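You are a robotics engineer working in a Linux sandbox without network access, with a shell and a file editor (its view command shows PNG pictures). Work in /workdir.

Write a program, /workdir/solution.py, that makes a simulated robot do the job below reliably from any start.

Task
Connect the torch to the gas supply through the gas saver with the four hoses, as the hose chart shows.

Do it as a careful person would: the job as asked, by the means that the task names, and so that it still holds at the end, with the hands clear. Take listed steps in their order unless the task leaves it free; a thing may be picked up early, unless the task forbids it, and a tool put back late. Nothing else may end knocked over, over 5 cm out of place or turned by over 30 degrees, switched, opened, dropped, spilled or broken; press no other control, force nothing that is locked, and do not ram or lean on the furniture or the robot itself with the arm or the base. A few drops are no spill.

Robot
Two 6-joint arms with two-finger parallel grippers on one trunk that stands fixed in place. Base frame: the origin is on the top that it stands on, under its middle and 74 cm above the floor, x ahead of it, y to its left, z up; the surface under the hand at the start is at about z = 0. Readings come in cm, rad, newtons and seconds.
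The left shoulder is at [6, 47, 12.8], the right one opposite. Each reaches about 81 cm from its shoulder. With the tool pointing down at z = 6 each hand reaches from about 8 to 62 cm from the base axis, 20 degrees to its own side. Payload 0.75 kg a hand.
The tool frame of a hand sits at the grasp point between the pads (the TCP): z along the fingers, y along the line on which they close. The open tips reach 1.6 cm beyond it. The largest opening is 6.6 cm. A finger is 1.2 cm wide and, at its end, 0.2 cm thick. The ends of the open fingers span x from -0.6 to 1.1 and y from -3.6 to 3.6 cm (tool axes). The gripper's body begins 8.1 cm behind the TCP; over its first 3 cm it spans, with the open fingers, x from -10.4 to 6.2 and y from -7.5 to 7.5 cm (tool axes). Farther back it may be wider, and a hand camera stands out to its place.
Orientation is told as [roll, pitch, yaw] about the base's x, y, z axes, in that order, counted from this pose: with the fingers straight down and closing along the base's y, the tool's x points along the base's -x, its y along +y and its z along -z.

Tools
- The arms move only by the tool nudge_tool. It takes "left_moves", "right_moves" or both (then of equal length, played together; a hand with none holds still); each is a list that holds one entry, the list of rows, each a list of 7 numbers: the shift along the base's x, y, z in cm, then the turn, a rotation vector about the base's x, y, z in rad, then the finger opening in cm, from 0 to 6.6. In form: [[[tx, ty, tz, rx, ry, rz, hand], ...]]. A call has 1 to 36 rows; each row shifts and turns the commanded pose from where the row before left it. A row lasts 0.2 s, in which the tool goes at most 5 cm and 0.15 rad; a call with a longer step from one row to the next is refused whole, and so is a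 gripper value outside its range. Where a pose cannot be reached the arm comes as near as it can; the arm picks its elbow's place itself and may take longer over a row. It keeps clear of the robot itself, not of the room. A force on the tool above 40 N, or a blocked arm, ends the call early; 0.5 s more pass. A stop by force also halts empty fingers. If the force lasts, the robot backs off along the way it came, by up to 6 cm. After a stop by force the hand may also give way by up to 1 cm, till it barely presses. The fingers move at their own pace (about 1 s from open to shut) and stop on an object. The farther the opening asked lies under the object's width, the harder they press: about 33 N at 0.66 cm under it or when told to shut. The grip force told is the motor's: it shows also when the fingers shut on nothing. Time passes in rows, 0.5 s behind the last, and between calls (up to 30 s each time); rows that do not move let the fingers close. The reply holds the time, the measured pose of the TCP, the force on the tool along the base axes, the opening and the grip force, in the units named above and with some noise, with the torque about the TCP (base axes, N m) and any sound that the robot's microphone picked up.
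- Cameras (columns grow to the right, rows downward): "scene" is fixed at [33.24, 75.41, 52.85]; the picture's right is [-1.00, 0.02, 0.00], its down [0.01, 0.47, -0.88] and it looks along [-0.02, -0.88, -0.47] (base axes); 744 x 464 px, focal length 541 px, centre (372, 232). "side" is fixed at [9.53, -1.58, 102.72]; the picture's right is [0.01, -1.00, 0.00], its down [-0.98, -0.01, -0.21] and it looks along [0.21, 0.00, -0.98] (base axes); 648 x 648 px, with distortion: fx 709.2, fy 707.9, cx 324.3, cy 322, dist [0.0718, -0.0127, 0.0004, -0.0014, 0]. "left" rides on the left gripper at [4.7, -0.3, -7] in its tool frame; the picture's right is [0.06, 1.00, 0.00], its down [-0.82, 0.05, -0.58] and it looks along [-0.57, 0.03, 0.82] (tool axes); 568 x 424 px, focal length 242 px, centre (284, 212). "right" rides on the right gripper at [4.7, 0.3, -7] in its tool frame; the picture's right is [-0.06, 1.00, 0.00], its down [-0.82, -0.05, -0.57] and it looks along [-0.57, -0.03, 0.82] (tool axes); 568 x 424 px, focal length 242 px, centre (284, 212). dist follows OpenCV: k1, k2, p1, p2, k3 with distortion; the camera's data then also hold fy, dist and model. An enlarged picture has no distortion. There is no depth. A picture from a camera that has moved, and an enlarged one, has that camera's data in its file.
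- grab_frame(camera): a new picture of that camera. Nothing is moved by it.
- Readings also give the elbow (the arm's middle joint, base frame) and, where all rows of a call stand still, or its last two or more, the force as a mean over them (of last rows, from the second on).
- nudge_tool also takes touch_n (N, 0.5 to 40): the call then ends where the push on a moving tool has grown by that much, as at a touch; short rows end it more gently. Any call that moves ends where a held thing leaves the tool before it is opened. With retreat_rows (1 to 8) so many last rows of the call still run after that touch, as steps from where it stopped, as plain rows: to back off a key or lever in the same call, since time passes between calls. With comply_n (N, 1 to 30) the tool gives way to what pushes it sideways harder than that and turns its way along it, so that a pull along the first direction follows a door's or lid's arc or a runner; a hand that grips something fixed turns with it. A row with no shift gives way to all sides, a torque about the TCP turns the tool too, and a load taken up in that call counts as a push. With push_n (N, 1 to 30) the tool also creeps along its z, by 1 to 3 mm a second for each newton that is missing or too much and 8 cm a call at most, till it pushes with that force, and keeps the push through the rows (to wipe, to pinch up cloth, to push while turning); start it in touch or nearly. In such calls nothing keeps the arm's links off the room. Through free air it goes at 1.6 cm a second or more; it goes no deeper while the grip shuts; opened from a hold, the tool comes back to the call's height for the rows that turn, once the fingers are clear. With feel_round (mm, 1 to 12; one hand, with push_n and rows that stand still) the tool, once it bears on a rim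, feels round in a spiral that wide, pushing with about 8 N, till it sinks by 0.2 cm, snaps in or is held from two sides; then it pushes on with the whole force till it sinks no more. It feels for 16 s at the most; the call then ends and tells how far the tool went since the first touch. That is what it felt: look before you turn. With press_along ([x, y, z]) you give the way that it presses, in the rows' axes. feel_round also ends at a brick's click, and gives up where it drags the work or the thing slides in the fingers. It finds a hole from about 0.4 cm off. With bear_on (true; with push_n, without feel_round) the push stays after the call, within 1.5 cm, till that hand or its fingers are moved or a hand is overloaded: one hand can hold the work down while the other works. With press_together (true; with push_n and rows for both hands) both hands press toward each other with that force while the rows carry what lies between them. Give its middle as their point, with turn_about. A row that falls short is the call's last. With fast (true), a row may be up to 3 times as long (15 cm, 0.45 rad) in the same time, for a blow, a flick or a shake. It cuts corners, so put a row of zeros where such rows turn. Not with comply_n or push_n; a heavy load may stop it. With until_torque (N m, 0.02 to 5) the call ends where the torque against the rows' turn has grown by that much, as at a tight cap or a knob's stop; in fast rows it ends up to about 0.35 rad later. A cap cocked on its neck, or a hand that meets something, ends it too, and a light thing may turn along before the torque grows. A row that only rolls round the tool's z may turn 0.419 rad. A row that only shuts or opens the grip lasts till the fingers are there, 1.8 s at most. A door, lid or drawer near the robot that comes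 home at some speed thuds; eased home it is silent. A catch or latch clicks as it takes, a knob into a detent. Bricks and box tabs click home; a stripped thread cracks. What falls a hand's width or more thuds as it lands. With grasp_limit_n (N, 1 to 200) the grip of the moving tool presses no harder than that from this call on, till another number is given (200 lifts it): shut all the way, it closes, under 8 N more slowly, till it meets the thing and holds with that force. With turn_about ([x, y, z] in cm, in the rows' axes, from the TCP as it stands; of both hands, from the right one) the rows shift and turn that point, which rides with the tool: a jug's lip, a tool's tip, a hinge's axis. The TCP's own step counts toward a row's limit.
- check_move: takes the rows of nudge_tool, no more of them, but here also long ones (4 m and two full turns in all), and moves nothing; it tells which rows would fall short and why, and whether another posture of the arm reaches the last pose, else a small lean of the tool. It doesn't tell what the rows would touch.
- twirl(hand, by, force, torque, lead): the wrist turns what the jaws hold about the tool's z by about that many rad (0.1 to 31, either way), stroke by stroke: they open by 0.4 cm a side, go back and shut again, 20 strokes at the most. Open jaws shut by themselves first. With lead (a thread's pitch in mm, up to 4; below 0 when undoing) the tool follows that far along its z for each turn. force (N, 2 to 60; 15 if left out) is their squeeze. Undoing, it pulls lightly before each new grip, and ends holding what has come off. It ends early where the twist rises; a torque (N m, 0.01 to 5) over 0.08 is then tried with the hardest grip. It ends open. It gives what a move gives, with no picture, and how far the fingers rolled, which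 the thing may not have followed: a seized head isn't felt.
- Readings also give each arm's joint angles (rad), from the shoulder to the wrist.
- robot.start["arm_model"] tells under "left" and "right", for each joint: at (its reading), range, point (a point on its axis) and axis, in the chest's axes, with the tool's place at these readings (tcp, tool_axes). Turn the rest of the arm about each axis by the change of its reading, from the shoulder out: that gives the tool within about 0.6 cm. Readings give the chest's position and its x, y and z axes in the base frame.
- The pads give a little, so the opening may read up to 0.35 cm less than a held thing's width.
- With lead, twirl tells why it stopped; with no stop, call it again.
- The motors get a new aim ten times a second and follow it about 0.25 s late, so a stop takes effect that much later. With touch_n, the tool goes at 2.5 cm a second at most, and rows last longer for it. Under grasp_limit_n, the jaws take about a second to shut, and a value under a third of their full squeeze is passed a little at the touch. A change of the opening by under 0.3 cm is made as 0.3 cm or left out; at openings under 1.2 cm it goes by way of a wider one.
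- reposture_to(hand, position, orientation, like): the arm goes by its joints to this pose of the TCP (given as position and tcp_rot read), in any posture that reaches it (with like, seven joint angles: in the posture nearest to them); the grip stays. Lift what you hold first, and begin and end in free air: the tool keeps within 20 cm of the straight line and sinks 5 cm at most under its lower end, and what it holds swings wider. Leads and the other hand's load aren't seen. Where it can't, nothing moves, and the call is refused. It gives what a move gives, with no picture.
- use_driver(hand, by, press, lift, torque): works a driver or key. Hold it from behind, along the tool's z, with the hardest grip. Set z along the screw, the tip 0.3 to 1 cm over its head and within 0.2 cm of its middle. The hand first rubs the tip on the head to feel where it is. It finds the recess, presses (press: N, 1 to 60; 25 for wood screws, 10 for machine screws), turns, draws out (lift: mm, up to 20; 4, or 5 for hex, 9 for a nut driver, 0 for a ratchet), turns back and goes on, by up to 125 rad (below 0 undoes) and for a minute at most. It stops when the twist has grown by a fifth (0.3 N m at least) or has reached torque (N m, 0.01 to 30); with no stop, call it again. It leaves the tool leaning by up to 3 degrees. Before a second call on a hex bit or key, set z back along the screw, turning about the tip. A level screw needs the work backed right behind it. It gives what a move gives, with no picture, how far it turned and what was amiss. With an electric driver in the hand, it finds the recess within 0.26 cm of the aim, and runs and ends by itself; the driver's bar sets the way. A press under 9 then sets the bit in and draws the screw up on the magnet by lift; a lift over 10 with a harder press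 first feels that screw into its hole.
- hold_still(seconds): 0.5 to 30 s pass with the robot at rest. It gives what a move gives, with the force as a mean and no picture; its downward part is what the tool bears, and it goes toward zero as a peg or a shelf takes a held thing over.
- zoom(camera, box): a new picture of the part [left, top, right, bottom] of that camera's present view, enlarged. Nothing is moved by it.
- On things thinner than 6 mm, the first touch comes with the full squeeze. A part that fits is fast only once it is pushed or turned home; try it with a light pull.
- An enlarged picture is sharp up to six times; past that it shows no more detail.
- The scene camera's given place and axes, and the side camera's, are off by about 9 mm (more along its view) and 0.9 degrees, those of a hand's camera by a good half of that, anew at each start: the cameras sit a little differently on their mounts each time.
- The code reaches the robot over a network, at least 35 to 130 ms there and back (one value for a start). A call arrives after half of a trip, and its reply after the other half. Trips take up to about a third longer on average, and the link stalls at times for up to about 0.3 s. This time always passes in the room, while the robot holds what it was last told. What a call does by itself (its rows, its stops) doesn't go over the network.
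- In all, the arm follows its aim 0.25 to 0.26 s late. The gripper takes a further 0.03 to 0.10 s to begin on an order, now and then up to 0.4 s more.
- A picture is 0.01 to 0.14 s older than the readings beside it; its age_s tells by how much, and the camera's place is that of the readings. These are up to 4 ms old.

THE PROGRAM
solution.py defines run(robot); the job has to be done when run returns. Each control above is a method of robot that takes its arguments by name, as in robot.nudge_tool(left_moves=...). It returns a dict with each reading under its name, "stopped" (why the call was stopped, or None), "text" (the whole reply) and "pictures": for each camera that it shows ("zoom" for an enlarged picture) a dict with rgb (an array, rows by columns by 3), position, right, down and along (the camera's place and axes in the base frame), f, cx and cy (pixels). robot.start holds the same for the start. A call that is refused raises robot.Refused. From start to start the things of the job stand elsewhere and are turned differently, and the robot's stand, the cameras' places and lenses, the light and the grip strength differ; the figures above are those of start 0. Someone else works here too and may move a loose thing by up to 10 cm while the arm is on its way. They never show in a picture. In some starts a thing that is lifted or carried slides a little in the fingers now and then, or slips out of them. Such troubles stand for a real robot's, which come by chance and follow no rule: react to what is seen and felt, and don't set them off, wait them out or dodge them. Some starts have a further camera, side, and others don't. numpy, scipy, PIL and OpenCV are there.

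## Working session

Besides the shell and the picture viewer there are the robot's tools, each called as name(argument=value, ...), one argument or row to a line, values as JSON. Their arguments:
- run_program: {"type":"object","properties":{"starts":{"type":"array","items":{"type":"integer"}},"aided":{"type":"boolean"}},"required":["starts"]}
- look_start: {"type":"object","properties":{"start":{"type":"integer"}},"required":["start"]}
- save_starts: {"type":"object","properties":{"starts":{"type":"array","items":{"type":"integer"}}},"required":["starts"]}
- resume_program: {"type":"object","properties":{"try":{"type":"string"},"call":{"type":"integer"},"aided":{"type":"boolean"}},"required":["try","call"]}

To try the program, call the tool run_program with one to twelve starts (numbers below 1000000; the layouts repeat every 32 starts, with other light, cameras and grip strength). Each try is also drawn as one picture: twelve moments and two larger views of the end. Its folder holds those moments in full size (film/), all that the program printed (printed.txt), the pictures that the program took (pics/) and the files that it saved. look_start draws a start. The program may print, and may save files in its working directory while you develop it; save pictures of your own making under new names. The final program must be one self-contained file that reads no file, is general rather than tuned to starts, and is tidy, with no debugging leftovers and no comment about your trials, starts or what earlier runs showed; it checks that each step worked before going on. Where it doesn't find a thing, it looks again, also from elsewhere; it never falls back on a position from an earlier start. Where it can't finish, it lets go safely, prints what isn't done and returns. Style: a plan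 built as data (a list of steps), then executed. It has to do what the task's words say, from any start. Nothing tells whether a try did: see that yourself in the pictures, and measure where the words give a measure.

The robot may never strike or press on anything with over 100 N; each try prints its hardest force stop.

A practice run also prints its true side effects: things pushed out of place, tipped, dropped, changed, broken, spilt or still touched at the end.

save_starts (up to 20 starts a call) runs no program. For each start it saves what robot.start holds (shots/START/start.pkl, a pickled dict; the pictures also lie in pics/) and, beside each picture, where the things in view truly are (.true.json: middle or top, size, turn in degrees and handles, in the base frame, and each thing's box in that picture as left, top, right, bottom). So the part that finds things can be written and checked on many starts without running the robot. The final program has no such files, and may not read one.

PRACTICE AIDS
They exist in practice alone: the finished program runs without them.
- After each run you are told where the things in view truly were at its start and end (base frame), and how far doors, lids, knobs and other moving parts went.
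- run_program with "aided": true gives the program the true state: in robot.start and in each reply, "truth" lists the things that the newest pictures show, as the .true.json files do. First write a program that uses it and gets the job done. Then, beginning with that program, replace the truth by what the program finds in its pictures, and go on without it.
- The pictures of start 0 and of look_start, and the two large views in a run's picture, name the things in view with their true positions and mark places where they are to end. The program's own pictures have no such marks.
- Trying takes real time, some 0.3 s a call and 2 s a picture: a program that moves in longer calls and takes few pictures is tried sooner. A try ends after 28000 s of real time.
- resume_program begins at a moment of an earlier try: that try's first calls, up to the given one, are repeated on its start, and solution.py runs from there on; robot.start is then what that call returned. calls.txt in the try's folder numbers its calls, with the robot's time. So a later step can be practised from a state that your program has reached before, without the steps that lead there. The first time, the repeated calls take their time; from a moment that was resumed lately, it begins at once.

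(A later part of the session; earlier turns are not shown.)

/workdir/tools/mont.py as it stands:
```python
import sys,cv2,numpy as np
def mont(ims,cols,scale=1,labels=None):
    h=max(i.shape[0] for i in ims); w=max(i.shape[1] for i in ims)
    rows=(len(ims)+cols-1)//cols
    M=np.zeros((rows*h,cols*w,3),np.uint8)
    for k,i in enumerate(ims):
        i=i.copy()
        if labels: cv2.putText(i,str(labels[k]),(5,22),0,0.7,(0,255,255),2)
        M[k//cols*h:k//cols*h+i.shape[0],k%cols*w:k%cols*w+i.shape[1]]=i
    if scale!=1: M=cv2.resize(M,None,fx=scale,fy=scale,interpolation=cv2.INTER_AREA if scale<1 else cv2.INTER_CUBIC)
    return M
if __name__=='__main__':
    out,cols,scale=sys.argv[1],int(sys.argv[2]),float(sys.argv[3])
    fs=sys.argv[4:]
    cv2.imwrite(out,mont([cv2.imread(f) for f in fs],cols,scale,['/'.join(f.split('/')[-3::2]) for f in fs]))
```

View /workdir/v/a.jpg

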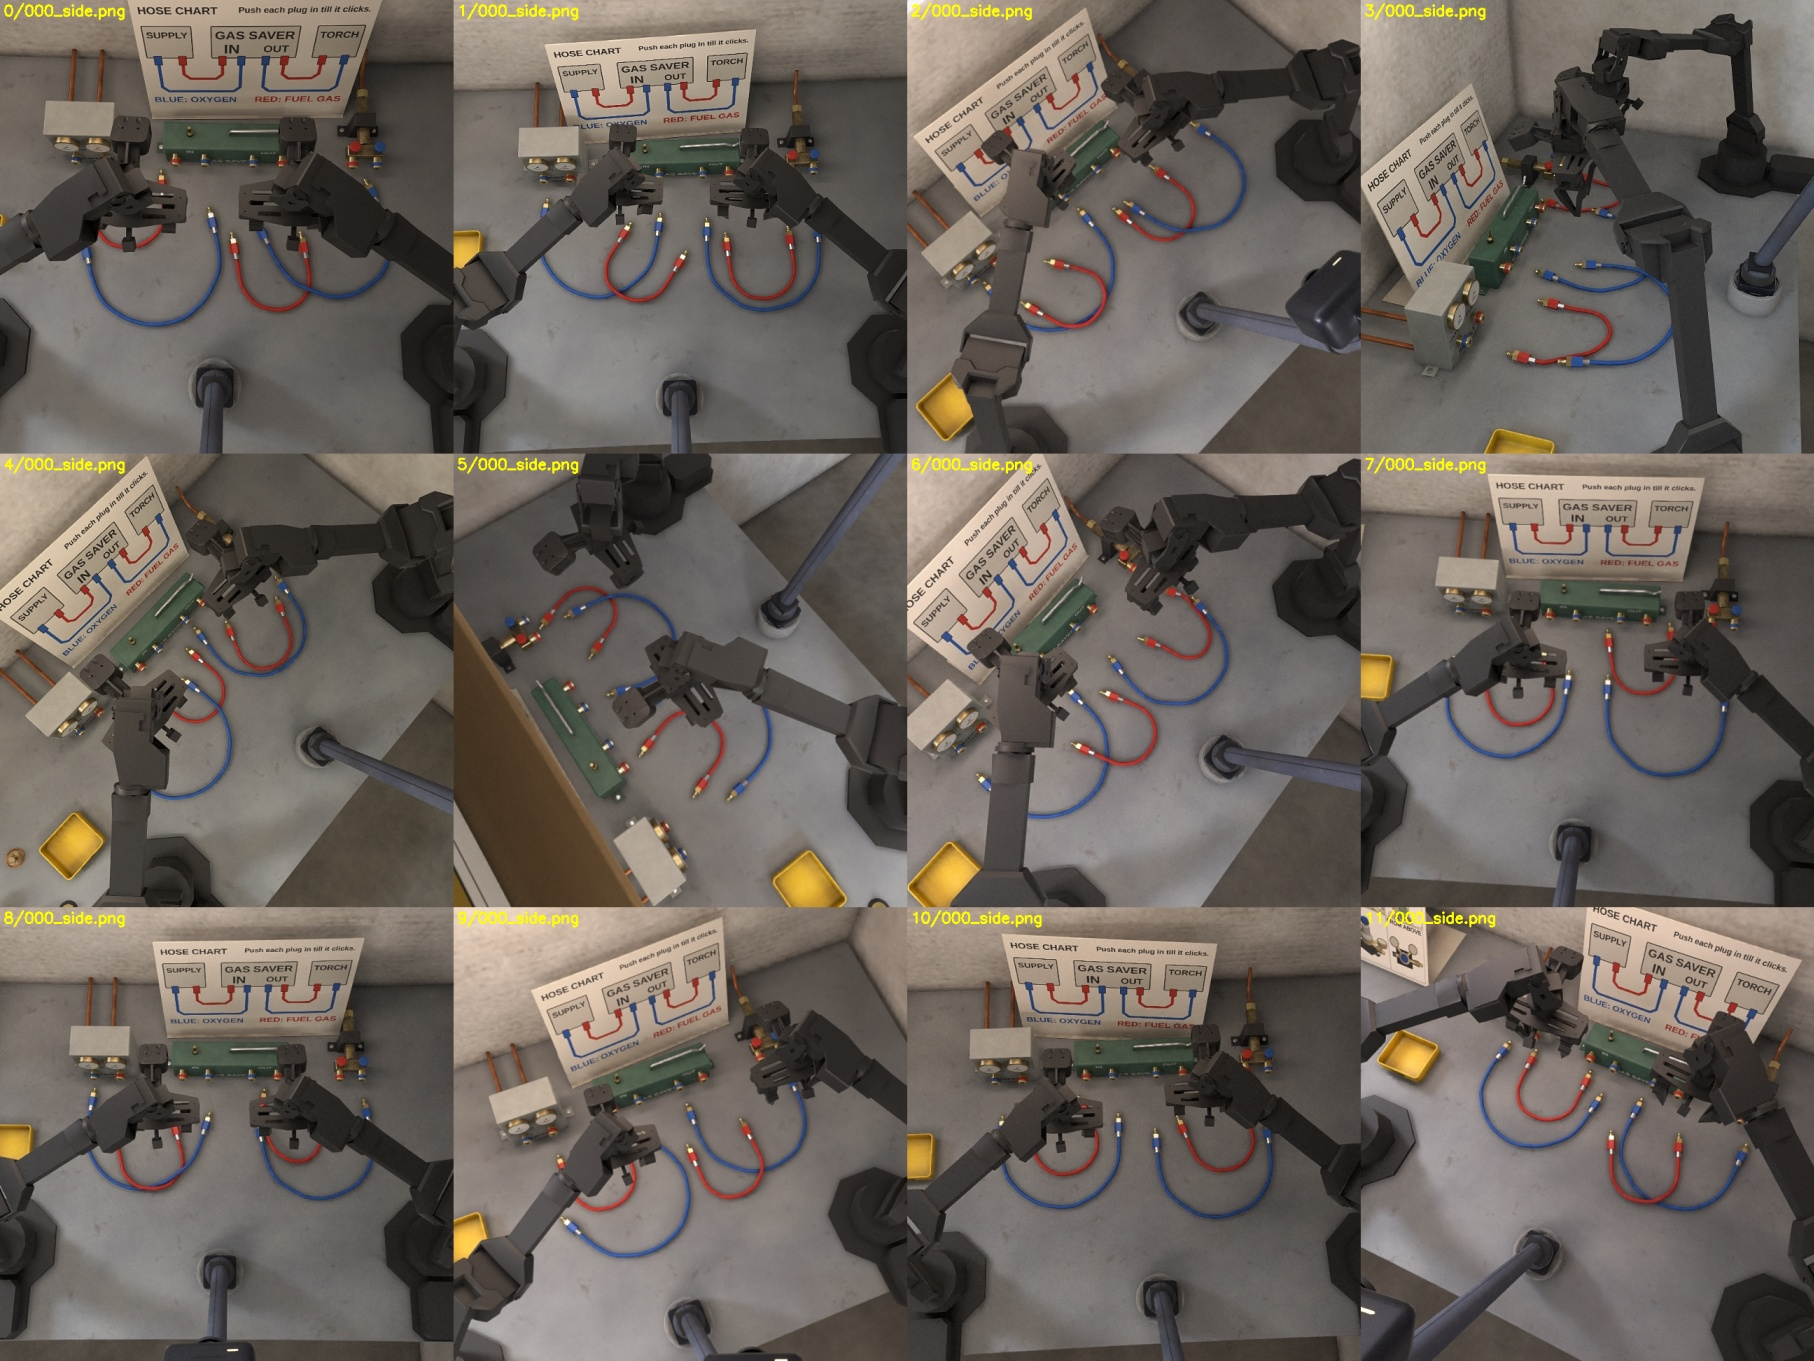

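View /workdir/v/b.jpg

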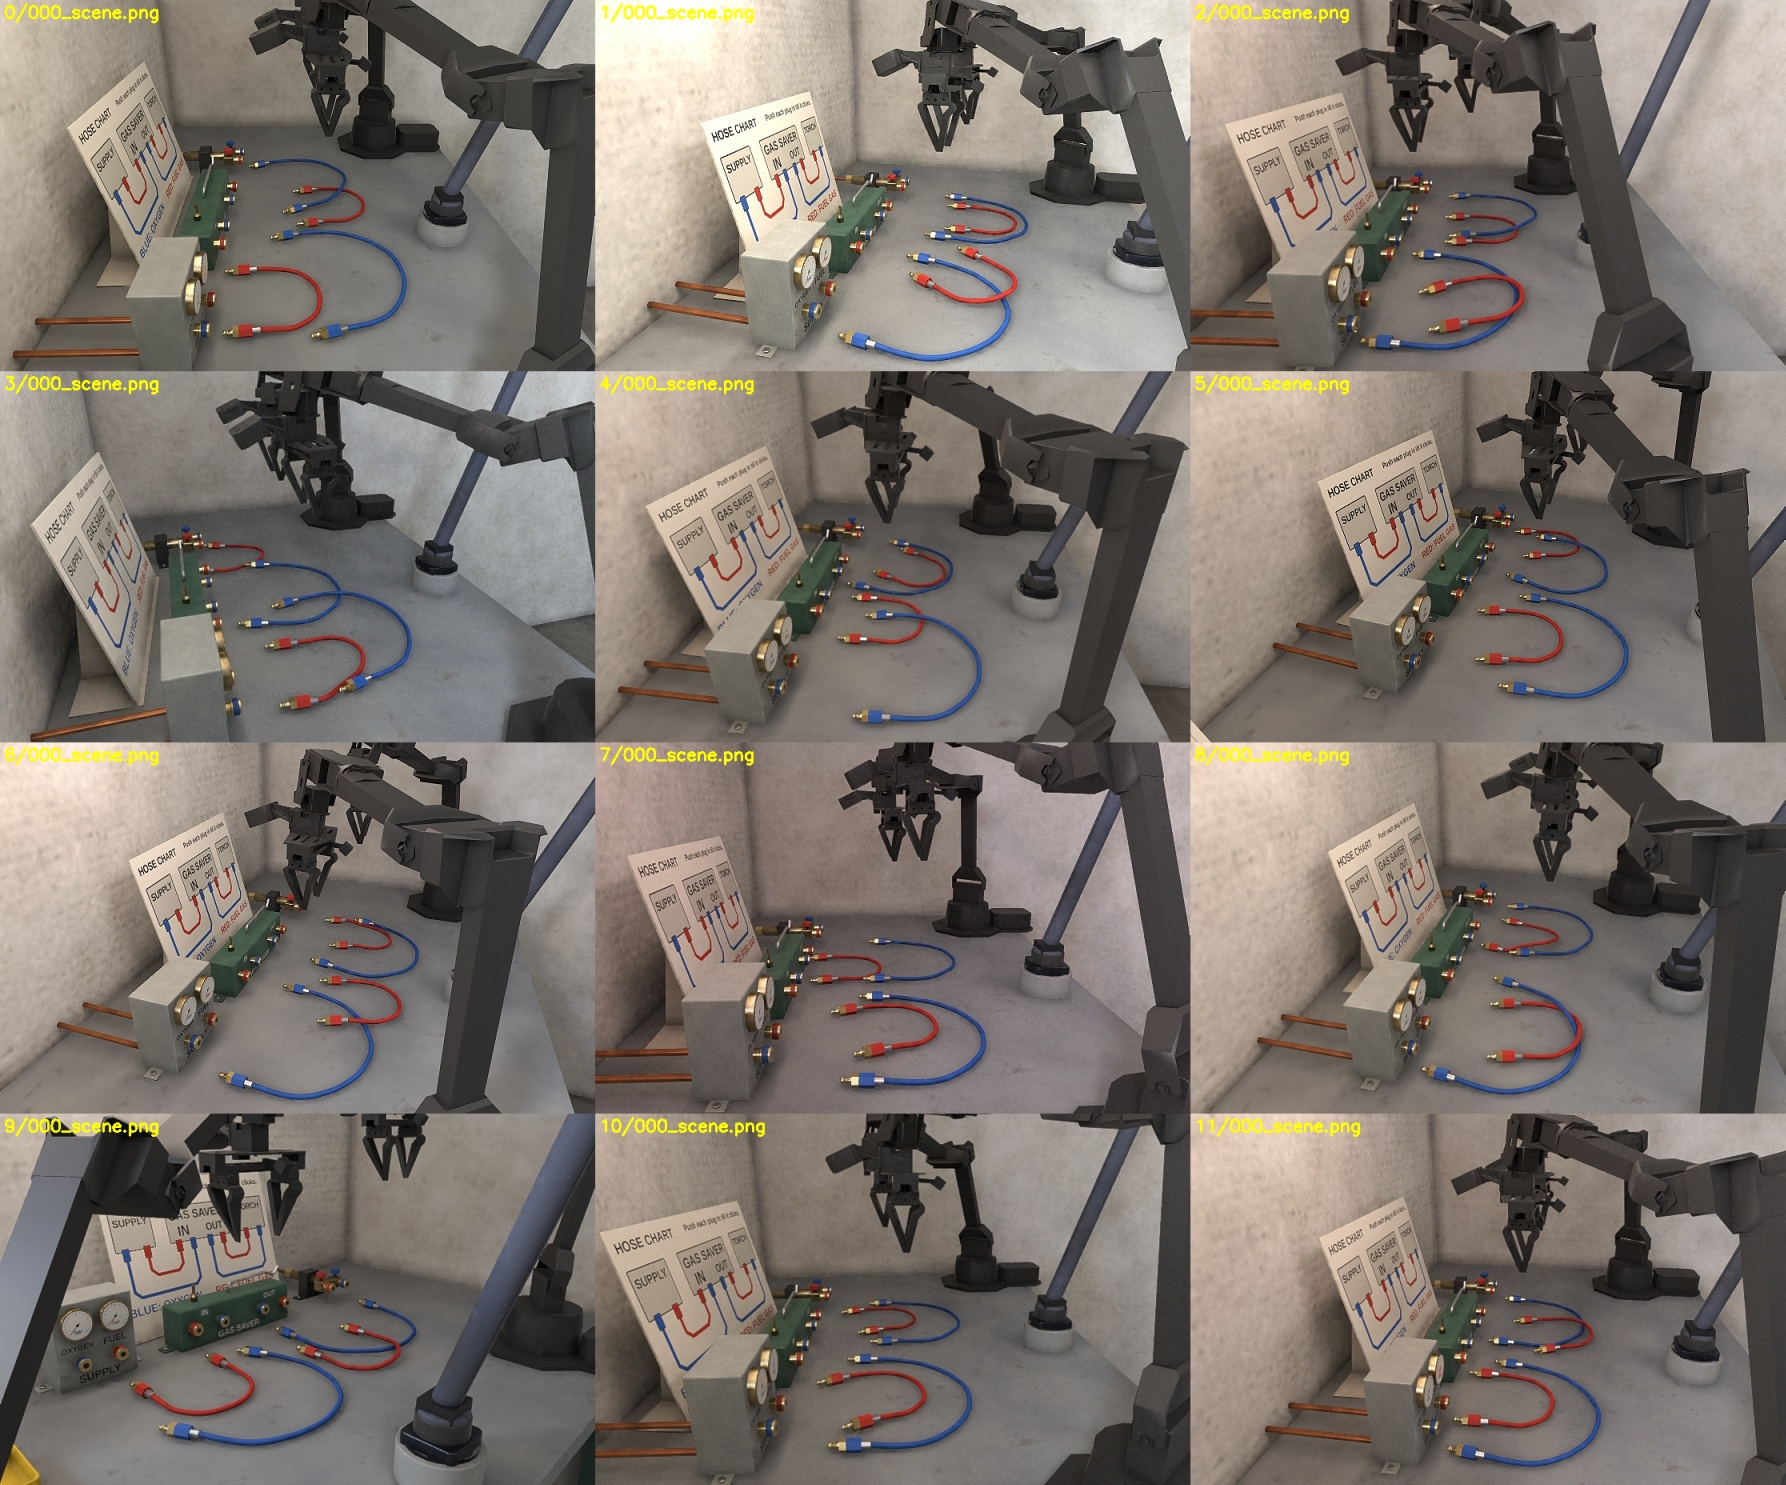

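```bash
cd /workdir; python3 tools/mont.py v/a.jpg 5 0.56 $(for i in $(seq 12 31); do echo shots/$i/pics/000_side.png; done); cat > tools/truth.py <<'E'
import json,glob,pickle,numpy as np
def things(s):
    out={}
    for f in sorted(glob.glob(f'/workdir/shots/{s}/pics/*.true.json')):
        for t in json.load(open(f))['things']:
            out[(t['name'],tuple(t['centre']))]=t
    return list(out.values())
if __name__=='__main__':
    for s in range(32):
        T=things(s)
        st=pickle.load(open(f'/workdir/shots/{s}/start.pkl','rb'))
        print(s,list(st['pictures']),st['left_position'],st['right_position'],st['arm_model']['left']['point'][0], [(t['name'],t['centre'],t.get('yaw')) for t in T if 'hose' not in t['name'] or 'chart' in t['name']])
        print('    ',' '.join(f"{t['name'][0]}({t['centre'][0]},{t['centre'][1]},{t['centre'][2]};{t['yaw']:.0f},{t['tilt']})" for t in sorted(T,key=lambda t:-t['centre'][1]) if 'plug' in t['name']))
E
python3 tools/truth.py
```

```text
0 ['scene', 'right', 'left', 'side'] [26.4, 11.66, 29.43] [26.72, -10.87, 29.42] [6.0, 47.0, -4.8] [('hose chart', [61.2, -5.8, 14.8], -89.0)]
     b(26.2,27.0,0.9;-75,90) r(39.6,26.6,0.9;-85,90) r(41.0,12.2,0.9;-85,90) b(33.0,1.4,0.9;-75,90) r(27.6,-3.3,0.9;-79,90) b(30.7,-8.9,0.9;-63,90) r(28.1,-17.6,0.9;-78,90) b(40.0,-32.1,0.9;-64,90)
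1 ['scene', 'right', 'left', 'side'] [34.03, 9.26, 26.02] [32.64, -13.41, 26.15] [6.0, 47.0, -4.8] [('hose chart', [65.8, 3.2, 14.8], -87.0)]
     b(43.0,29.6,0.9;-99,90) r(37.1,11.3,0.9;-123,90) b(38.8,3.5,0.9;-99,90) r(29.8,-1.2,0.9;-123,90) b(37.2,-7.5,0.9;-93,90) r(33.4,-11.9,0.9;-85,90) r(34.6,-26.4,0.9;-85,90) b(36.0,-33.0,0.9;-93,90)
2 ['scene', 'right', 'left', 'side'] [33.82, 10.08, 26.08] [26.16, -12.18, 28.99] [6.0, 47.0, -4.8] [('hose chart', [55.2, -2.1, 14.8], -92.0)]
     b(36.0,28.5,0.9;-94,90) r(26.9,24.7,0.9;-73,87) r(30.5,14.2,0.9;-57,90) b(34.2,2.0,0.9;-93,90) r(28.6,-4.2,0.9;-84,90) b(28.0,-7.5,0.9;-78,90) r(30.3,-17.9,0.9;-81,90) b(31.3,-32.8,0.9;-80,90)
3 ['scene', 'right', 'left', 'side'] [33.49, 10.92, 26.1] [32.93, -12.55, 26.12] [6.0, 47.0, -4.8] [('hose chart', [65.8, -0.3, 14.8], -93.0)]
     r(39.9,27.5,0.9;-94,90) b(30.4,26.2,0.9;-76,90) r(39.0,13.1,0.9;-94,90) b(42.4,5.2,0.9;-103,90) b(34.8,-0.2,0.9;-78,89) b(36.6,-19.7,0.9;-103,90) r(49.9,-20.3,0.9;-108,90) r(45.5,-34.1,0.9;-108,90)
4 ['scene', 'right', 'left', 'side'] [29.18, 19.99, 29.32] [34.13, -9.02, 26.05] [6.0, 47.0, -4.8] [('hose chart', [62.5, 4.3, 14.8], -91.0), ('scrap tray', [28.0, 54.0, 1.5], -90.0)]
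     b(30.0,35.1,0.9;-85,90) r(37.1,17.3,0.9;-87,90) b(33.3,9.1,0.9;-86,87) r(37.8,2.8,0.9;-88,90) b(40.1,-2.1,0.9;-101,90) r(35.4,-8.0,0.9;-117,90) r(30.0,-21.5,0.9;-118,90) b(33.4,-26.3,0.9;-102,90)
5 ['scene', 'right', 'left', 'side'] [34.12, 9.0, 26.07] [30.96, -16.95, 30.08] [6.0, 47.0, -4.8] [('hose chart', [65.6, -0.5, 14.8], -92.0)]
     b(32.9,26.4,0.9;-83,90) r(38.6,21.2,0.9;-72,90) r(43.1,7.4,0.9;-72,90) b(36.0,0.1,0.9;-83,90) b(41.2,-6.8,0.9;-107,90) r(39.8,-18.7,0.9;-65,90) b(38.9,-29.8,0.9;-97,86) r(45.4,-31.9,0.9;-66,90)
6 ['scene', 'right', 'left', 'side'] [30.3, 18.21, 26.23] [27.04, -10.05, 29.96] [6.0, 47.0, -4.8] [('hose chart', [60.1, 1.5, 14.8], -85.0), ('scrap tray', [28.0, 54.0, 1.5], -90.0)]
     b(36.2,36.5,0.9;-93,90) r(25.2,17.9,1.0;-75,85) b(34.9,10.1,0.9;-93,90) r(28.2,4.7,0.9;-71,90) b(32.5,-1.8,0.9;-103,90) r(30.1,-11.3,0.9;-71,90) r(34.8,-25.0,0.9;-71,90) b(26.8,-26.7,0.9;-103,90)
7 ['scene', 'right', 'left', 'side'] [27.31, 9.47, 29.31] [30.44, -17.87, 26.15] [6.0, 47.0, -4.8] [('hose chart', [65.8, -0.1, 14.8], -87.0)]
     b(36.8,30.5,0.9;-94,90) r(35.4,23.4,0.9;-71,90) r(40.0,9.6,0.9;-71,90) b(35.0,4.0,0.9;-94,90) r(45.6,-4.7,0.9;-79,90) b(34.5,-5.0,0.9;-89,90) r(48.2,-18.9,0.9;-80,90) b(33.4,-31.3,0.9;-93,90)
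8 ['scene', 'right', 'left', 'side'] [26.5, 11.47, 29.76] [25.8, -12.88, 30.4] [6.0, 47.0, -4.8] [('hose chart', [61.2, -7.5, 14.8], -89.0)]
     b(40.0,30.3,0.9;-98,90) r(30.5,24.5,0.9;-76,90) r(32.9,10.8,0.9;-74,90) b(34.1,3.5,0.9;-106,89) b(32.6,-8.9,0.9;-79,90) r(40.0,-9.8,0.9;-100,90) r(37.5,-24.1,0.9;-100,90) b(37.5,-33.9,0.9;-79,90)
9 ['scene', 'right', 'left', 'side'] [28.73, 2.83, 26.02] [28.98, -30.19, 31.83] [6.0, 47.0, -4.8] [('hose chart', [66.5, -14.4, 14.8], -86.0), ('scrap tray', [33.0, 39.0, 1.5], -90.0)]
     b(28.3,16.6,0.9;-62,90) r(42.2,14.2,0.9;-88,90) r(42.7,-0.3,0.9;-88,90) b(41.0,-6.7,0.9;-61,90) r(33.9,-14.0,0.9;-88,90) b(43.5,-17.6,0.9;-91,90) r(35.3,-28.0,0.9;-86,88) b(42.7,-43.1,0.9;-92,90)
10 ['scene', 'right', 'left', 'side'] [30.66, 17.55, 26.16] [34.08, -9.2, 26.03] [6.0, 47.0, -4.8] [('hose chart', [65.1, 7.5, 14.8], -95.0), ('scrap tray', [33.0, 54.0, 1.5], -90.0)]
     b(39.2,33.7,0.9;-91,90) r(37.9,28.6,0.9;-67,90) r(43.6,15.2,0.9;-67,90) b(38.8,7.2,0.9;-91,90) b(34.7,-1.2,0.9;-88,90) r(37.7,-7.2,0.9;-70,90) r(42.7,-20.9,0.9;-70,90) b(35.7,-26.7,0.9;-88,90)
11 ['scene', 'right', 'left', 'side'] [32.93, 12.68, 26.05] [32.03, -14.75, 26.14] [6.0, 47.0, -4.8] [('hose chart', [62.1, -2.3, 14.8], -88.0), ('scrap tray', [28.0, 49.0, 1.5], -90.0)]
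     b(39.5,29.9,0.9;-97,90) r(40.2,22.7,0.9;-89,90) r(40.6,8.2,0.9;-89,90) b(36.2,3.7,0.9;-97,90) r(28.8,-3.4,0.9;-66,90) b(39.0,-5.5,0.9;-92,90) r(34.6,-17.5,0.9;-70,90) b(38.5,-31.0,0.9;-92,90)
12 ['scene', 'right', 'left', 'side'] [33.68, 10.46, 26.06] [32.95, -12.57, 26.09] [6.0, 47.0, -4.8] [('hose chart', [62.1, -3.5, 14.8], -89.0)]
     b(36.1,28.1,0.9;-107,90) r(40.3,15.5,0.9;-95,90) b(38.1,5.2,0.9;-96,90) b(28.9,1.0,1.0;-116,86) r(39.0,1.0,0.9;-95,90) r(46.5,-20.4,0.9;-119,90) b(36.4,-21.7,1.0;-102,86) r(39.4,-33.0,0.9;-120,90)
13 ['scene', 'right', 'left', 'side'] [28.16, 6.04, 28.15] [30.51, -17.71, 26.15] [6.0, 47.0, -4.8] [('hose chart', [64.7, -5.3, 14.8], -94.0)]
     b(39.3,23.1,0.9;-97,90) r(46.1,9.2,0.9;-98,90) b(36.0,-3.2,0.9;-97,90) r(44.2,-5.1,0.9;-98,90) b(37.4,-12.1,0.9;-98,90) r(45.7,-17.7,0.9;-115,90) r(39.7,-30.9,0.9;-115,90) b(33.7,-37.3,0.9;-98,90)
14 ['scene', 'right', 'left', 'side'] [30.99, 16.93, 26.17] [34.02, -9.37, 26.04] [6.0, 47.0, -4.8] [('hose chart', [66.6, 1.0, 14.8], -89.0)]
     b(42.0,33.8,0.9;-82,90) r(38.9,26.6,0.9;-82,90) r(40.8,12.1,0.9;-83,90) b(42.6,8.6,0.9;-79,90) r(31.0,4.0,0.9;-77,90) b(41.0,-3.3,0.9;-109,90) r(34.0,-10.1,0.9;-78,90) b(32.7,-27.4,0.9;-110,90)
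15 ['scene', 'right', 'left', 'side'] [32.44, 14.01, 26.08] [31.0, -16.79, 26.15] [6.0, 47.0, -4.8] [('hose chart', [66.5, 1.2, 14.8], -89.0), ('scrap tray', [33.0, 49.0, 1.5], -90.0)]
     b(35.4,27.2,0.9;-89,90) r(39.1,20.6,0.9;-103,90) r(35.7,6.5,0.9;-103,90) b(36.0,0.7,0.9;-89,90) b(31.6,-6.6,0.9;-81,90) r(37.9,-10.9,0.9;-98,90) r(35.8,-25.2,0.9;-98,90) b(35.6,-31.7,0.9;-81,90)
16 ['scene', 'right', 'left', 'side'] [29.8, 18.97, 26.18] [33.8, -10.2, 26.03] [6.0, 47.0, -4.8] [('hose chart', [67.2, 2.8, 14.8], -92.0), ('scrap tray', [33.0, 54.0, 1.5], -90.0)]
     b(35.7,35.5,0.9;-77,90) r(36.3,15.6,0.9;-84,90) b(41.5,9.7,0.9;-78,90) r(37.7,3.9,0.9;-70,90) b(38.9,-1.9,0.9;-98,90) r(53.0,-16.0,0.9;-127,90) b(35.3,-27.1,0.9;-98,90) r(44.3,-27.6,0.9;-127,90)
17 ['scene', 'right', 'left', 'side'] [30.05, 47.04, 32.49] [28.21, -30.98, 35.75] [6.0, 47.0, -4.8] [('brown diaphragm', [36.0, 50.0, 0.9], -90.0), ('scrap tray', [28.0, 39.0, 1.5], -90.0), ('new diaphragm', [19.0, 50.0, 0.9], -90.0), ('leaflet', [56.8, 67.0, 13.3], -90.0)]
     b(23.3,19.5,0.9;-67,90) r(31.9,12.6,0.9;-113,90) r(25.6,-0.4,0.9;-115,90) b(30.4,-8.4,0.9;-77,90) b(35.5,-16.3,0.9;-104,90) r(32.6,-22.0,0.9;-62,90) r(39.3,-34.8,0.9;-62,90) b(29.1,-41.0,0.9;-104,90)
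18 ['scene', 'right', 'left', 'side'] [33.66, 10.56, 26.07] [32.06, -14.65, 26.07] [6.0, 47.0, -4.8] [('hose chart', [65.3, -2.4, 14.8], -85.0)]
     b(44.0,28.1,0.9;-110,90) r(39.9,22.3,0.9;-70,90) r(44.8,8.6,0.9;-70,90) b(34.8,3.2,0.9;-110,90) r(40.5,-2.8,0.9;-71,90) b(38.5,-8.5,1.0;-99,86) r(45.3,-16.5,0.9;-71,90) b(34.5,-32.9,0.9;-98,90)
19 ['scene', 'right', 'left', 'side'] [33.4, 11.43, 26.04] [31.63, -15.65, 26.12] [6.0, 47.0, -4.8] [('hose chart', [62.6, -5.6, 14.8], -91.0)]
     b(31.0,29.4,0.9;-79,90) r(35.2,22.1,0.9;-122,90) r(27.5,9.7,0.9;-120,90) b(38.9,4.1,0.9;-73,90) b(28.6,-4.8,0.9;-95,90) r(35.5,-10.5,0.9;-57,90) r(43.3,-22.7,0.9;-57,90) b(26.2,-30.2,0.9;-95,90)
20 ['scene', 'right', 'left', 'side'] [28.64, 3.29, 25.99] [28.1, -21.42, 29.21] [6.0, 47.0, -4.8] [('hose chart', [61.3, -6.6, 14.8], -93.0)]
     b(32.4,23.4,0.9;-92,90) r(33.9,17.1,0.9;-92,90) r(33.6,2.6,0.9;-91,90) b(31.4,-3.1,0.9;-92,90) b(28.6,-12.6,0.9;-72,90) r(39.4,-16.3,0.9;-98,90) r(37.5,-30.6,0.9;-98,90) b(36.3,-36.9,0.9;-72,90)
21 ['scene', 'right', 'left', 'side'] [31.04, 16.89, 26.16] [33.8, -10.34, 26.06] [6.0, 47.0, -4.8] [('hose chart', [65.9, 6.6, 14.8], -90.0)]
     b(42.6,35.2,0.9;-94,90) r(46.4,16.7,0.9;-101,90) b(43.3,10.9,0.9;-90,88) r(44.7,2.2,0.9;-101,90) b(37.1,-3.6,0.9;-85,90) r(39.9,-10.2,0.9;-83,90) r(41.6,-24.6,0.9;-83,90) b(39.4,-29.0,0.9;-85,90)
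22 ['scene', 'right', 'left', 'side'] [29.69, 19.2, 26.15] [34.14, -8.89, 26.0] [6.0, 47.0, -4.8] [('hose chart', [68.1, 8.0, 14.8], -90.0), ('scrap tray', [33.0, 54.0, 1.5], -90.0)]
     b(37.0,35.1,0.9;-75,90) r(39.2,25.8,0.9;-118,90) r(32.4,13.0,0.9;-118,90) b(43.7,9.5,0.9;-75,90) b(35.7,-1.7,0.9;-77,90) r(42.2,-7.1,0.9;-85,90) r(43.5,-21.5,0.9;-85,90) b(41.3,-26.6,0.9;-77,90)
23 ['scene', 'right', 'left', 'side'] [33.12, 11.99, 26.08] [30.0, -18.65, 28.48] [6.0, 47.0, -4.8] [('hose chart', [61.4, -2.9, 14.8], -89.0), ('scrap tray', [28.0, 49.0, 1.5], -90.0)]
     b(28.3,30.1,0.9;-82,90) r(40.1,26.9,0.9;-88,90) r(40.6,12.4,0.9;-88,90) b(31.8,3.8,0.9;-82,90) b(38.0,-7.8,0.9;-99,90) r(36.1,-12.2,0.9;-89,90) r(36.4,-26.7,0.9;-89,90) b(34.0,-33.0,0.9;-99,90)
24 ['scene', 'right', 'left', 'side'] [31.54, 15.87, 26.11] [33.88, -9.95, 26.07] [6.0, 47.0, -4.8] [('hose chart', [66.8, 4.3, 14.8], -89.0)]
     b(34.8,33.6,0.9;-85,90) r(42.2,33.0,0.9;-67,90) r(47.8,19.6,0.9;-67,90) b(23.6,8.2,0.9;-66,90) b(37.2,7.2,0.9;-85,90) r(42.2,-5.1,0.9;-60,90) b(33.9,-15.1,0.9;-66,90) r(49.5,-17.6,0.9;-60,90)
25 ['scene', 'right', 'left', 'side'] [27.77, 7.74, 29.96] [33.77, -24.55, 26.18] [6.0, 47.0, -4.8] [('hose chart', [67.0, -5.8, 14.8], -89.0)]
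     b(33.4,23.5,0.9;-90,90) r(44.6,21.3,0.9;-92,90) r(44.2,6.8,0.9;-91,90) b(33.2,-3.0,0.9;-90,90) b(42.5,-5.5,0.9;-70,90) r(27.2,-7.2,0.9;-78,90) r(30.1,-21.4,0.9;-78,90) b(51.2,-29.5,0.9;-70,90)
26 ['scene', 'right', 'left', 'side'] [31.08, 16.76, 26.12] [27.98, -7.0, 29.27] [6.0, 47.0, -4.8] [('hose chart', [60.7, 7.4, 14.8], -94.0)]
     b(34.7,32.1,0.9;-90,90) r(40.7,26.3,0.9;-95,90) r(39.5,11.9,0.9;-95,90) b(34.5,5.6,0.9;-90,90) r(37.8,-0.2,0.9;-86,90) b(32.2,-2.5,1.0;-72,86) r(38.9,-14.7,0.9;-86,90) b(37.1,-28.1,0.9;-73,90)
27 ['scene', 'right', 'left', 'side'] [34.21, 8.55, 25.98] [31.75, -15.43, 26.16] [6.0, 47.0, -4.8] [('hose chart', [59.9, 1.2, 14.8], -93.0)]
     b(32.4,29.6,0.9;-79,90) r(34.3,23.2,0.9;-98,90) r(32.2,8.8,0.9;-98,90) b(37.5,3.6,0.9;-79,90) r(35.2,-1.9,0.9;-86,90) b(38.2,-7.7,0.9;-96,90) r(35.4,-16.4,0.9;-85,90) b(35.7,-33.1,0.9;-96,90)
28 ['scene', 'right', 'left', 'side'] [31.98, 14.93, 26.11] [33.42, -11.18, 26.04] [6.0, 47.0, -4.8] [('hose chart', [61.5, 4.3, 14.8], -89.0)]
     b(38.2,32.8,0.9;-106,90) r(29.1,29.4,0.9;-79,90) r(32.0,15.2,0.9;-78,90) b(31.0,7.3,0.9;-106,90) r(38.2,1.6,0.9;-93,90) b(40.2,-3.4,0.9;-89,90) r(37.3,-12.9,0.9;-93,90) b(40.8,-29.0,0.9;-89,90)
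29 ['scene', 'right', 'left', 'side'] [31.95, 15.11, 26.04] [26.63, -11.15, 28.45] [6.0, 47.0, -4.8] [('hose chart', [61.3, 6.0, 14.8], -91.0)]
     b(34.7,34.5,0.9;-90,90) r(36.8,27.2,0.9;-129,90) r(27.8,15.8,0.9;-126,90) b(36.8,8.0,0.9;-86,90) r(25.9,3.2,0.9;-55,90) b(34.9,-2.0,0.9;-90,90) r(34.4,-8.5,0.9;-55,90) b(34.8,-27.5,0.9;-90,90)
30 ['scene', 'right', 'left', 'side'] [28.64, 3.48, 26.02] [31.52, -27.4, 31.55] [6.0, 47.0, -4.8] [('hose chart', [66.2, -12.4, 14.8], -86.0), ('scrap tray', [33.0, 39.0, 1.5], -90.0)]
     b(46.1,19.5,0.9;-98,90) r(44.2,12.4,0.9;-127,90) r(35.6,0.7,0.9;-126,90) b(42.5,-6.8,0.9;-98,90) b(41.7,-18.0,0.9;-103,90) r(44.9,-28.6,0.9;-90,90) b(35.9,-42.8,0.9;-103,90) r(45.0,-43.1,0.9;-90,90)
31 ['scene', 'right', 'left', 'side'] [28.35, 5.39, 29.06] [28.06, -21.57, 31.65] [6.0, 47.0, -4.8] [('hose chart', [66.7, -4.2, 14.8], -91.0)]
     b(40.9,24.2,0.9;-82,90) r(32.1,16.3,0.9;-67,90) r(37.6,3.9,0.9;-62,90) b(41.0,-2.2,0.9;-85,90) b(44.8,-12.6,0.9;-99,90) r(35.0,-17.9,0.9;-99,86) r(33.7,-30.5,0.9;-90,86) b(40.9,-37.8,0.9;-98,90)
```

View /workdir/v/a.jpg

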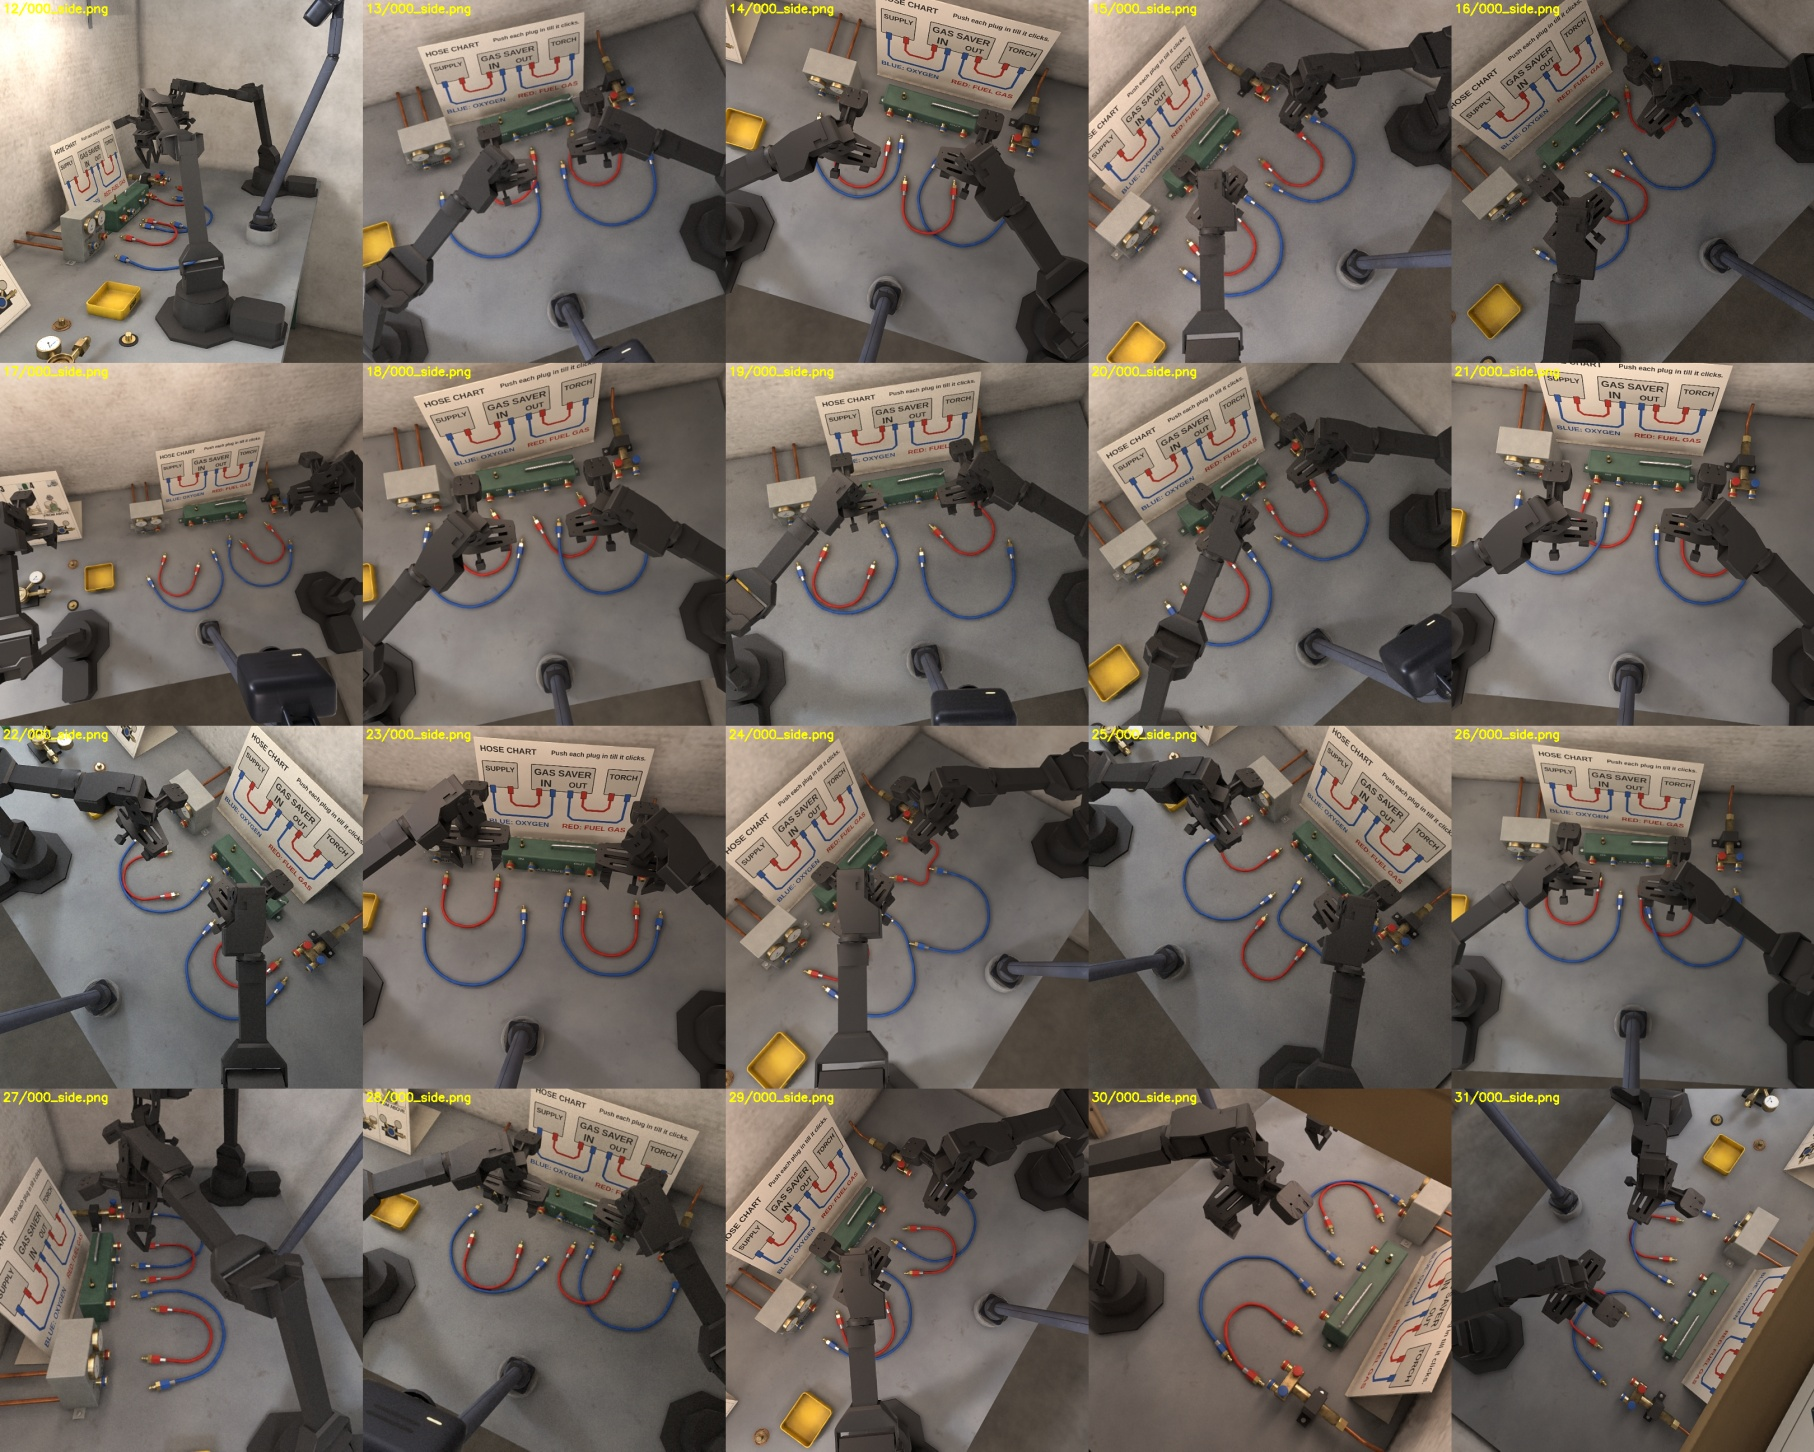

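```bash
cd /workdir; cat > tools/lib0.py <<'E'
import numpy as np, cv2, pickle, time, os
from scipy.spatial.transform import Rotation as Rot
R0=np.diag([-1.,1,-1])
def tool(roll,pitch,yaw): return Rot.from_euler('xyz',[roll,pitch,yaw]).as_matrix()@R0
class B:
    def __init__(s,robot):
        s.r=robot; s.last=robot.start; s.log=[]
        s.cmd={h:s.pose(h) for h in ('left','right')}
    def pose(s,h): return np.array(s.last[h+'_position'],float),tool(*s.last[h+'_tcp_rot'])
    def note(s,r,tag=''):
        s.last={**s.last,**r}
        s.log.append((tag,r))
    def move(s,h,p,R,g,step=2.5,hold=1,**kw):
        p0,Ra=s.cmd[h]; d=np.array(p,float)-p0; w=Rot.from_matrix(R@Ra.T).as_rotvec()
        n=int(max(1,np.ceil(np.linalg.norm(d)/step),np.ceil(np.linalg.norm(w)/0.1)))
        rows=[[*map(float,d/n),*map(float,w/n),g]]*n+[[0,0,0,0,0,0,g]]*hold
        t=time.time()
        r=s.r.nudge_tool(**{h+'_moves':[rows]},**kw); s.note(r,'move')
        s.cmd[h]=(np.array(p,float),R)
        q,Q=s.pose(h)
        print(h,'cmd',np.round(p,2),'err',np.round(q-p,2),np.round(np.degrees(Rot.from_matrix(Q@R.T).as_rotvec()),1),'F',r[h+'_contact_force'],'open',r[h+'_opening'],r['stopped'],list(r.get('pictures',{})),'t',r['time_s'],round(time.time()-t,1))
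        return r
    def pic(s,c):
        r=s.r.grab_frame(camera=c); s.log.append(('pic',r)); return r
    def zoom(s,c,box):
        r=s.r.zoom(camera=c,box=box); s.log.append(('zoom',r)); return r
    def save(s): pickle.dump(s.log,open('log.pkl','wb'))
E
cat tools/lib0.py > solution.py; cat >> solution.py <<'E'
def run(robot):
    b=B(robot)
    print(os.getcwd(), [a for a in dir(robot) if not a.startswith('_')])
    R=tool(0,-0.5,0)
    r=b.move('left',[30,22,20],R,6.6); print(r['text']); print(list(r))
    b.move('right',[30,-28,20],R,6.6)
    r=b.pic('left'); print(r['text'],list(r))
    b.move('left',[38,22,6],R,6.6)
    b.move('right',[38,-28,6],R,6.6)
    b.pic('left'); b.pic('right')
    r=b.zoom('left',[184,100,384,250]); print(r['text'],{k:(v if k!='rgb' else v.shape) for k,v in r['pictures']['zoom'].items()})
    b.zoom('right',[184,100,384,250])
    b.move('left',[38,6,6],R,6.6)
    b.pic('left');b.zoom('left',[184,100,384,250])
    b.pic('scene'); b.pic('side')
    b.move('left',[30,26,20],R,6.6)
    b.move('right',[38,-8,6],R,6.6)
    b.pic('right');b.zoom('right',[184,100,384,250])
    b.move('right',[30,-28,20],R,6.6)
    b.pic('side'); b.zoom('side',[200,150,430,260]);b.zoom('side',[50,130,200,260]);b.zoom('side',[450,100,600,260])
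    b.save()
E
```

```text
(no output)
```

run_program(
  starts=[0],
  aided=true,
)

```text
start 0: the program ran to its end; ended at 22 s after 23 calls; force stops 0; side effects: none; picture: runs/003_start0/film.png
truly, at the start (base frame, cm): blue hose middle [17.5, 11.0, 0.5]; blue hose plug middle [26.2, 27.0, 0.9], turned -75.0 degrees; blue hose plug middle [33.0, 1.4, 0.9], turned -75.0 degrees; red hose middle [31.1, 18.5, 0.5]; red hose plug middle [39.6, 26.6, 0.9], turned -85.0 degrees; red hose plug middle [41.0, 12.2, 0.9], turned -85.0 degrees; blue hose middle [23.9, -25.8, 0.7]; blue hose plug middle [30.7, -8.9, 0.9], turned -63.0 degrees; blue hose plug middle [40.0, -32.1, 0.9], turned -64.0 degrees; red hose middle [18.7, -11.9, 0.5]; red hose plug middle [27.6, -3.3, 0.9], turned -79.0 degrees; red hose plug middle [28.1, -17.6, 0.9], turned -78.0 degrees; hose chart middle [61.2, -5.8, 14.8], turned -89.0 degrees
truly, at the end (base frame, cm): blue hose middle [17.5, 11.0, 0.5]; blue hose plug middle [26.2, 27.0, 0.9], turned -75.0 degrees; blue hose plug middle [33.0, 1.4, 0.9], turned -75.0 degrees; red hose middle [31.1, 18.5, 0.5]; red hose plug middle [39.6, 26.6, 0.9], turned -85.0 degrees; red hose plug middle [41.0, 12.2, 0.9], turned -85.0 degrees; blue hose middle [23.9, -25.8, 0.7]; blue hose plug middle [30.7, -8.9, 0.9], turned -63.0 degrees; blue hose plug middle [40.0, -32.1, 0.9], turned -64.0 degrees; red hose middle [18.7, -11.9, 0.5]; red hose plug middle [27.6, -3.3, 0.9], turned -79.0 degrees; red hose plug middle [28.1, -17.6, 0.9], turned -78.0 degrees; hose chart middle [61.2, -5.8, 14.8], turned -89.0 degrees
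/workdir/runs/003_start0 ['Refused', 'start']
left cmd [30 22 20] err [-0.12 -0.05 -0.15] [ 0.4  0.5 -0.7] F [2.0, -3.3, 1.7] open 6.61 None [] t 2.0 1.2
time_s: 2.0
left_position: [29.88, 21.95, 19.85]
left_tcp_rot: [0.007, -0.491, -0.016]
left_contact_force: [2.0, -3.3, 1.7]
left_moment: [0.04, 0.04, 0.09]
left_opening: 6.61
left_grasp_force: 0.1
left_joint angles: [1.047, -0.211, 0.0, 1.979, -0.461, 1.155, 1.175]
left_elbow: [5.78, 47.4, 43.4]
right_position: [26.72, -10.87, 29.41]
right_tcp_rot: [-0.012, 0.005, 0.004]
right_contact_force: [0.5, 1.3, 1.1]
right_moment: [-0.06, -0.01, -0.02]
right_opening: 6.61
right_grasp_force: 0.1
right_joint angles: [1.051, 0.255, 0.0, 1.011, -0.002, 1.89, 1.045]
right_elbow: [12.62, -35.4, 40.31]
left joints allow a turn about the tool's z of: [4.189, -1.745]
chest position: [-0.0, 0.0, 12.81]
chest axes: [[1.0, 0.0, 0.0], [0.0, 1.0, 0.0], [0.0, 0.0, 1.0]]
['stopped', 'text', 'time_s', 'left_position', 'left_tcp_rot', 'left_contact_force', 'left_moment', 'left_opening', 'left_grasp_force', 'left_joint angles', 'left_elbow', 'right_position', 'right_tcp_rot', 'right_contact_force', 'right_moment', 'right_opening', 'right_grasp_force', 'right_joint angles', 'right_elbow', "left joints allow a turn about the tool's z of", 'chest position', 'chest axes', 'truth', 'pictures']
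right cmd [ 30 -28  20] err [-0.34  0.06  0.17] [-0.1  0.6  0.6] F [1.3, 3.7, 0.8] open 6.61 None [] t 4.4 1.2
taken ['stopped', 'text', 'taken', 'truth', 'pictures']
left cmd [38 22  6] err [-0.21  0.07  0.39] [-0.4 -0.1 -0.6] F [-0.2, -0.8, 1.8] open 6.61 None [] t 6.8 1.6
right cmd [ 38 -28   6] err [-0.33 -0.2   0.44] [ 0.6 -0.1  0.6] F [0.7, 1.5, 1.7] open 6.61 None [] t 9.1 2.2
2.83 times; it has an f, cx and cy of its own {'position': array([30.22, 21.94, 10.29]), 'right': array([-0.0423,  0.9984, -0.0355]), 'down': array([0.4402, 0.0505, 0.8965]), 'along': array([ 0.8969,  0.0222, -0.4416]), 'f': 684.3, 'cx': 284.0, 'cy': 316.6, 'age_s': 0.032, 'rgb': (424, 568, 3)}
left cmd [38  6  6] err [-0.05  0.62 -0.18] [ 0.3  0.2 -0.5] F [-3.1, 4.0, -0.2] open 6.61 None [] t 11.8 1.5
left cmd [30 26 20] err [-0.08 -0.08  0.13] [-0.1  0.1 -0.6] F [1.2, -3.2, 0.5] open 6.61 None [] t 15.5 2.8
right cmd [38 -8  6] err [-0.31 -0.47  0.08] [0.1 0.1 0.6] F [-2.6, -4.7, -0.2] open 6.61 None [] t 17.9 2.4
right cmd [ 30 -28  20] err [-0.15  0.02  0.18] [0.3 0.1 0.7] F [2.1, 2.9, 0.9] open 6.61 None [] t 21.3 2.1
```

```bash
cd /workdir; ls -R runs/003_start0; cat runs/003_start0/calls.txt | head -8; cd runs/003_start0/pics; python3 ../../../tools/mont.py /workdir/v/a.jpg 3 1 $(ls *.png | grep -v '^000' | head -12)
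```

```text
runs/003_start0:
calls.txt
film
film.png
log.pkl
pics
printed.txt
solution.py

runs/003_start0/film:
00_0s.png
01_0s.png
02_7s.png
03_7s.png
04_12s.png
05_12s.png
06_12s.png
07_12s.png
08_18s.png
09_18s.png
10_22s.png
11_22s.png

runs/003_start0/pics:
000_left.json
000_left.png
000_right.json
000_right.png
000_scene.json
000_scene.png
000_side.json
000_side.png
003_left.json
003_left.png
007_left.json
007_left.png
008_right.json
008_right.png
009_zoom.json
009_zoom.png
010_zoom.json
010_zoom.png
013_left.json
013_left.png
014_zoom.json
014_zoom.png
015_scene.json
015_scene.png
016_side.json
016_side.png
020_right.json
020_right.png
021_zoom.json
021_zoom.png
023_side.json
023_side.png
024_zoom.json
024_zoom.png
025_zoom.json
025_zoom.png
026_zoom.json
026_zoom.png
1 2.0 s nudge_tool
2 4.4 s nudge_tool
3 4.6 s grab_frame
4 6.8 s nudge_tool
5 9.1 s nudge_tool
6 9.2 s grab_frame
7 9.3 s grab_frame
8 9.5 s zoom
```

View /workdir/v/a.jpg

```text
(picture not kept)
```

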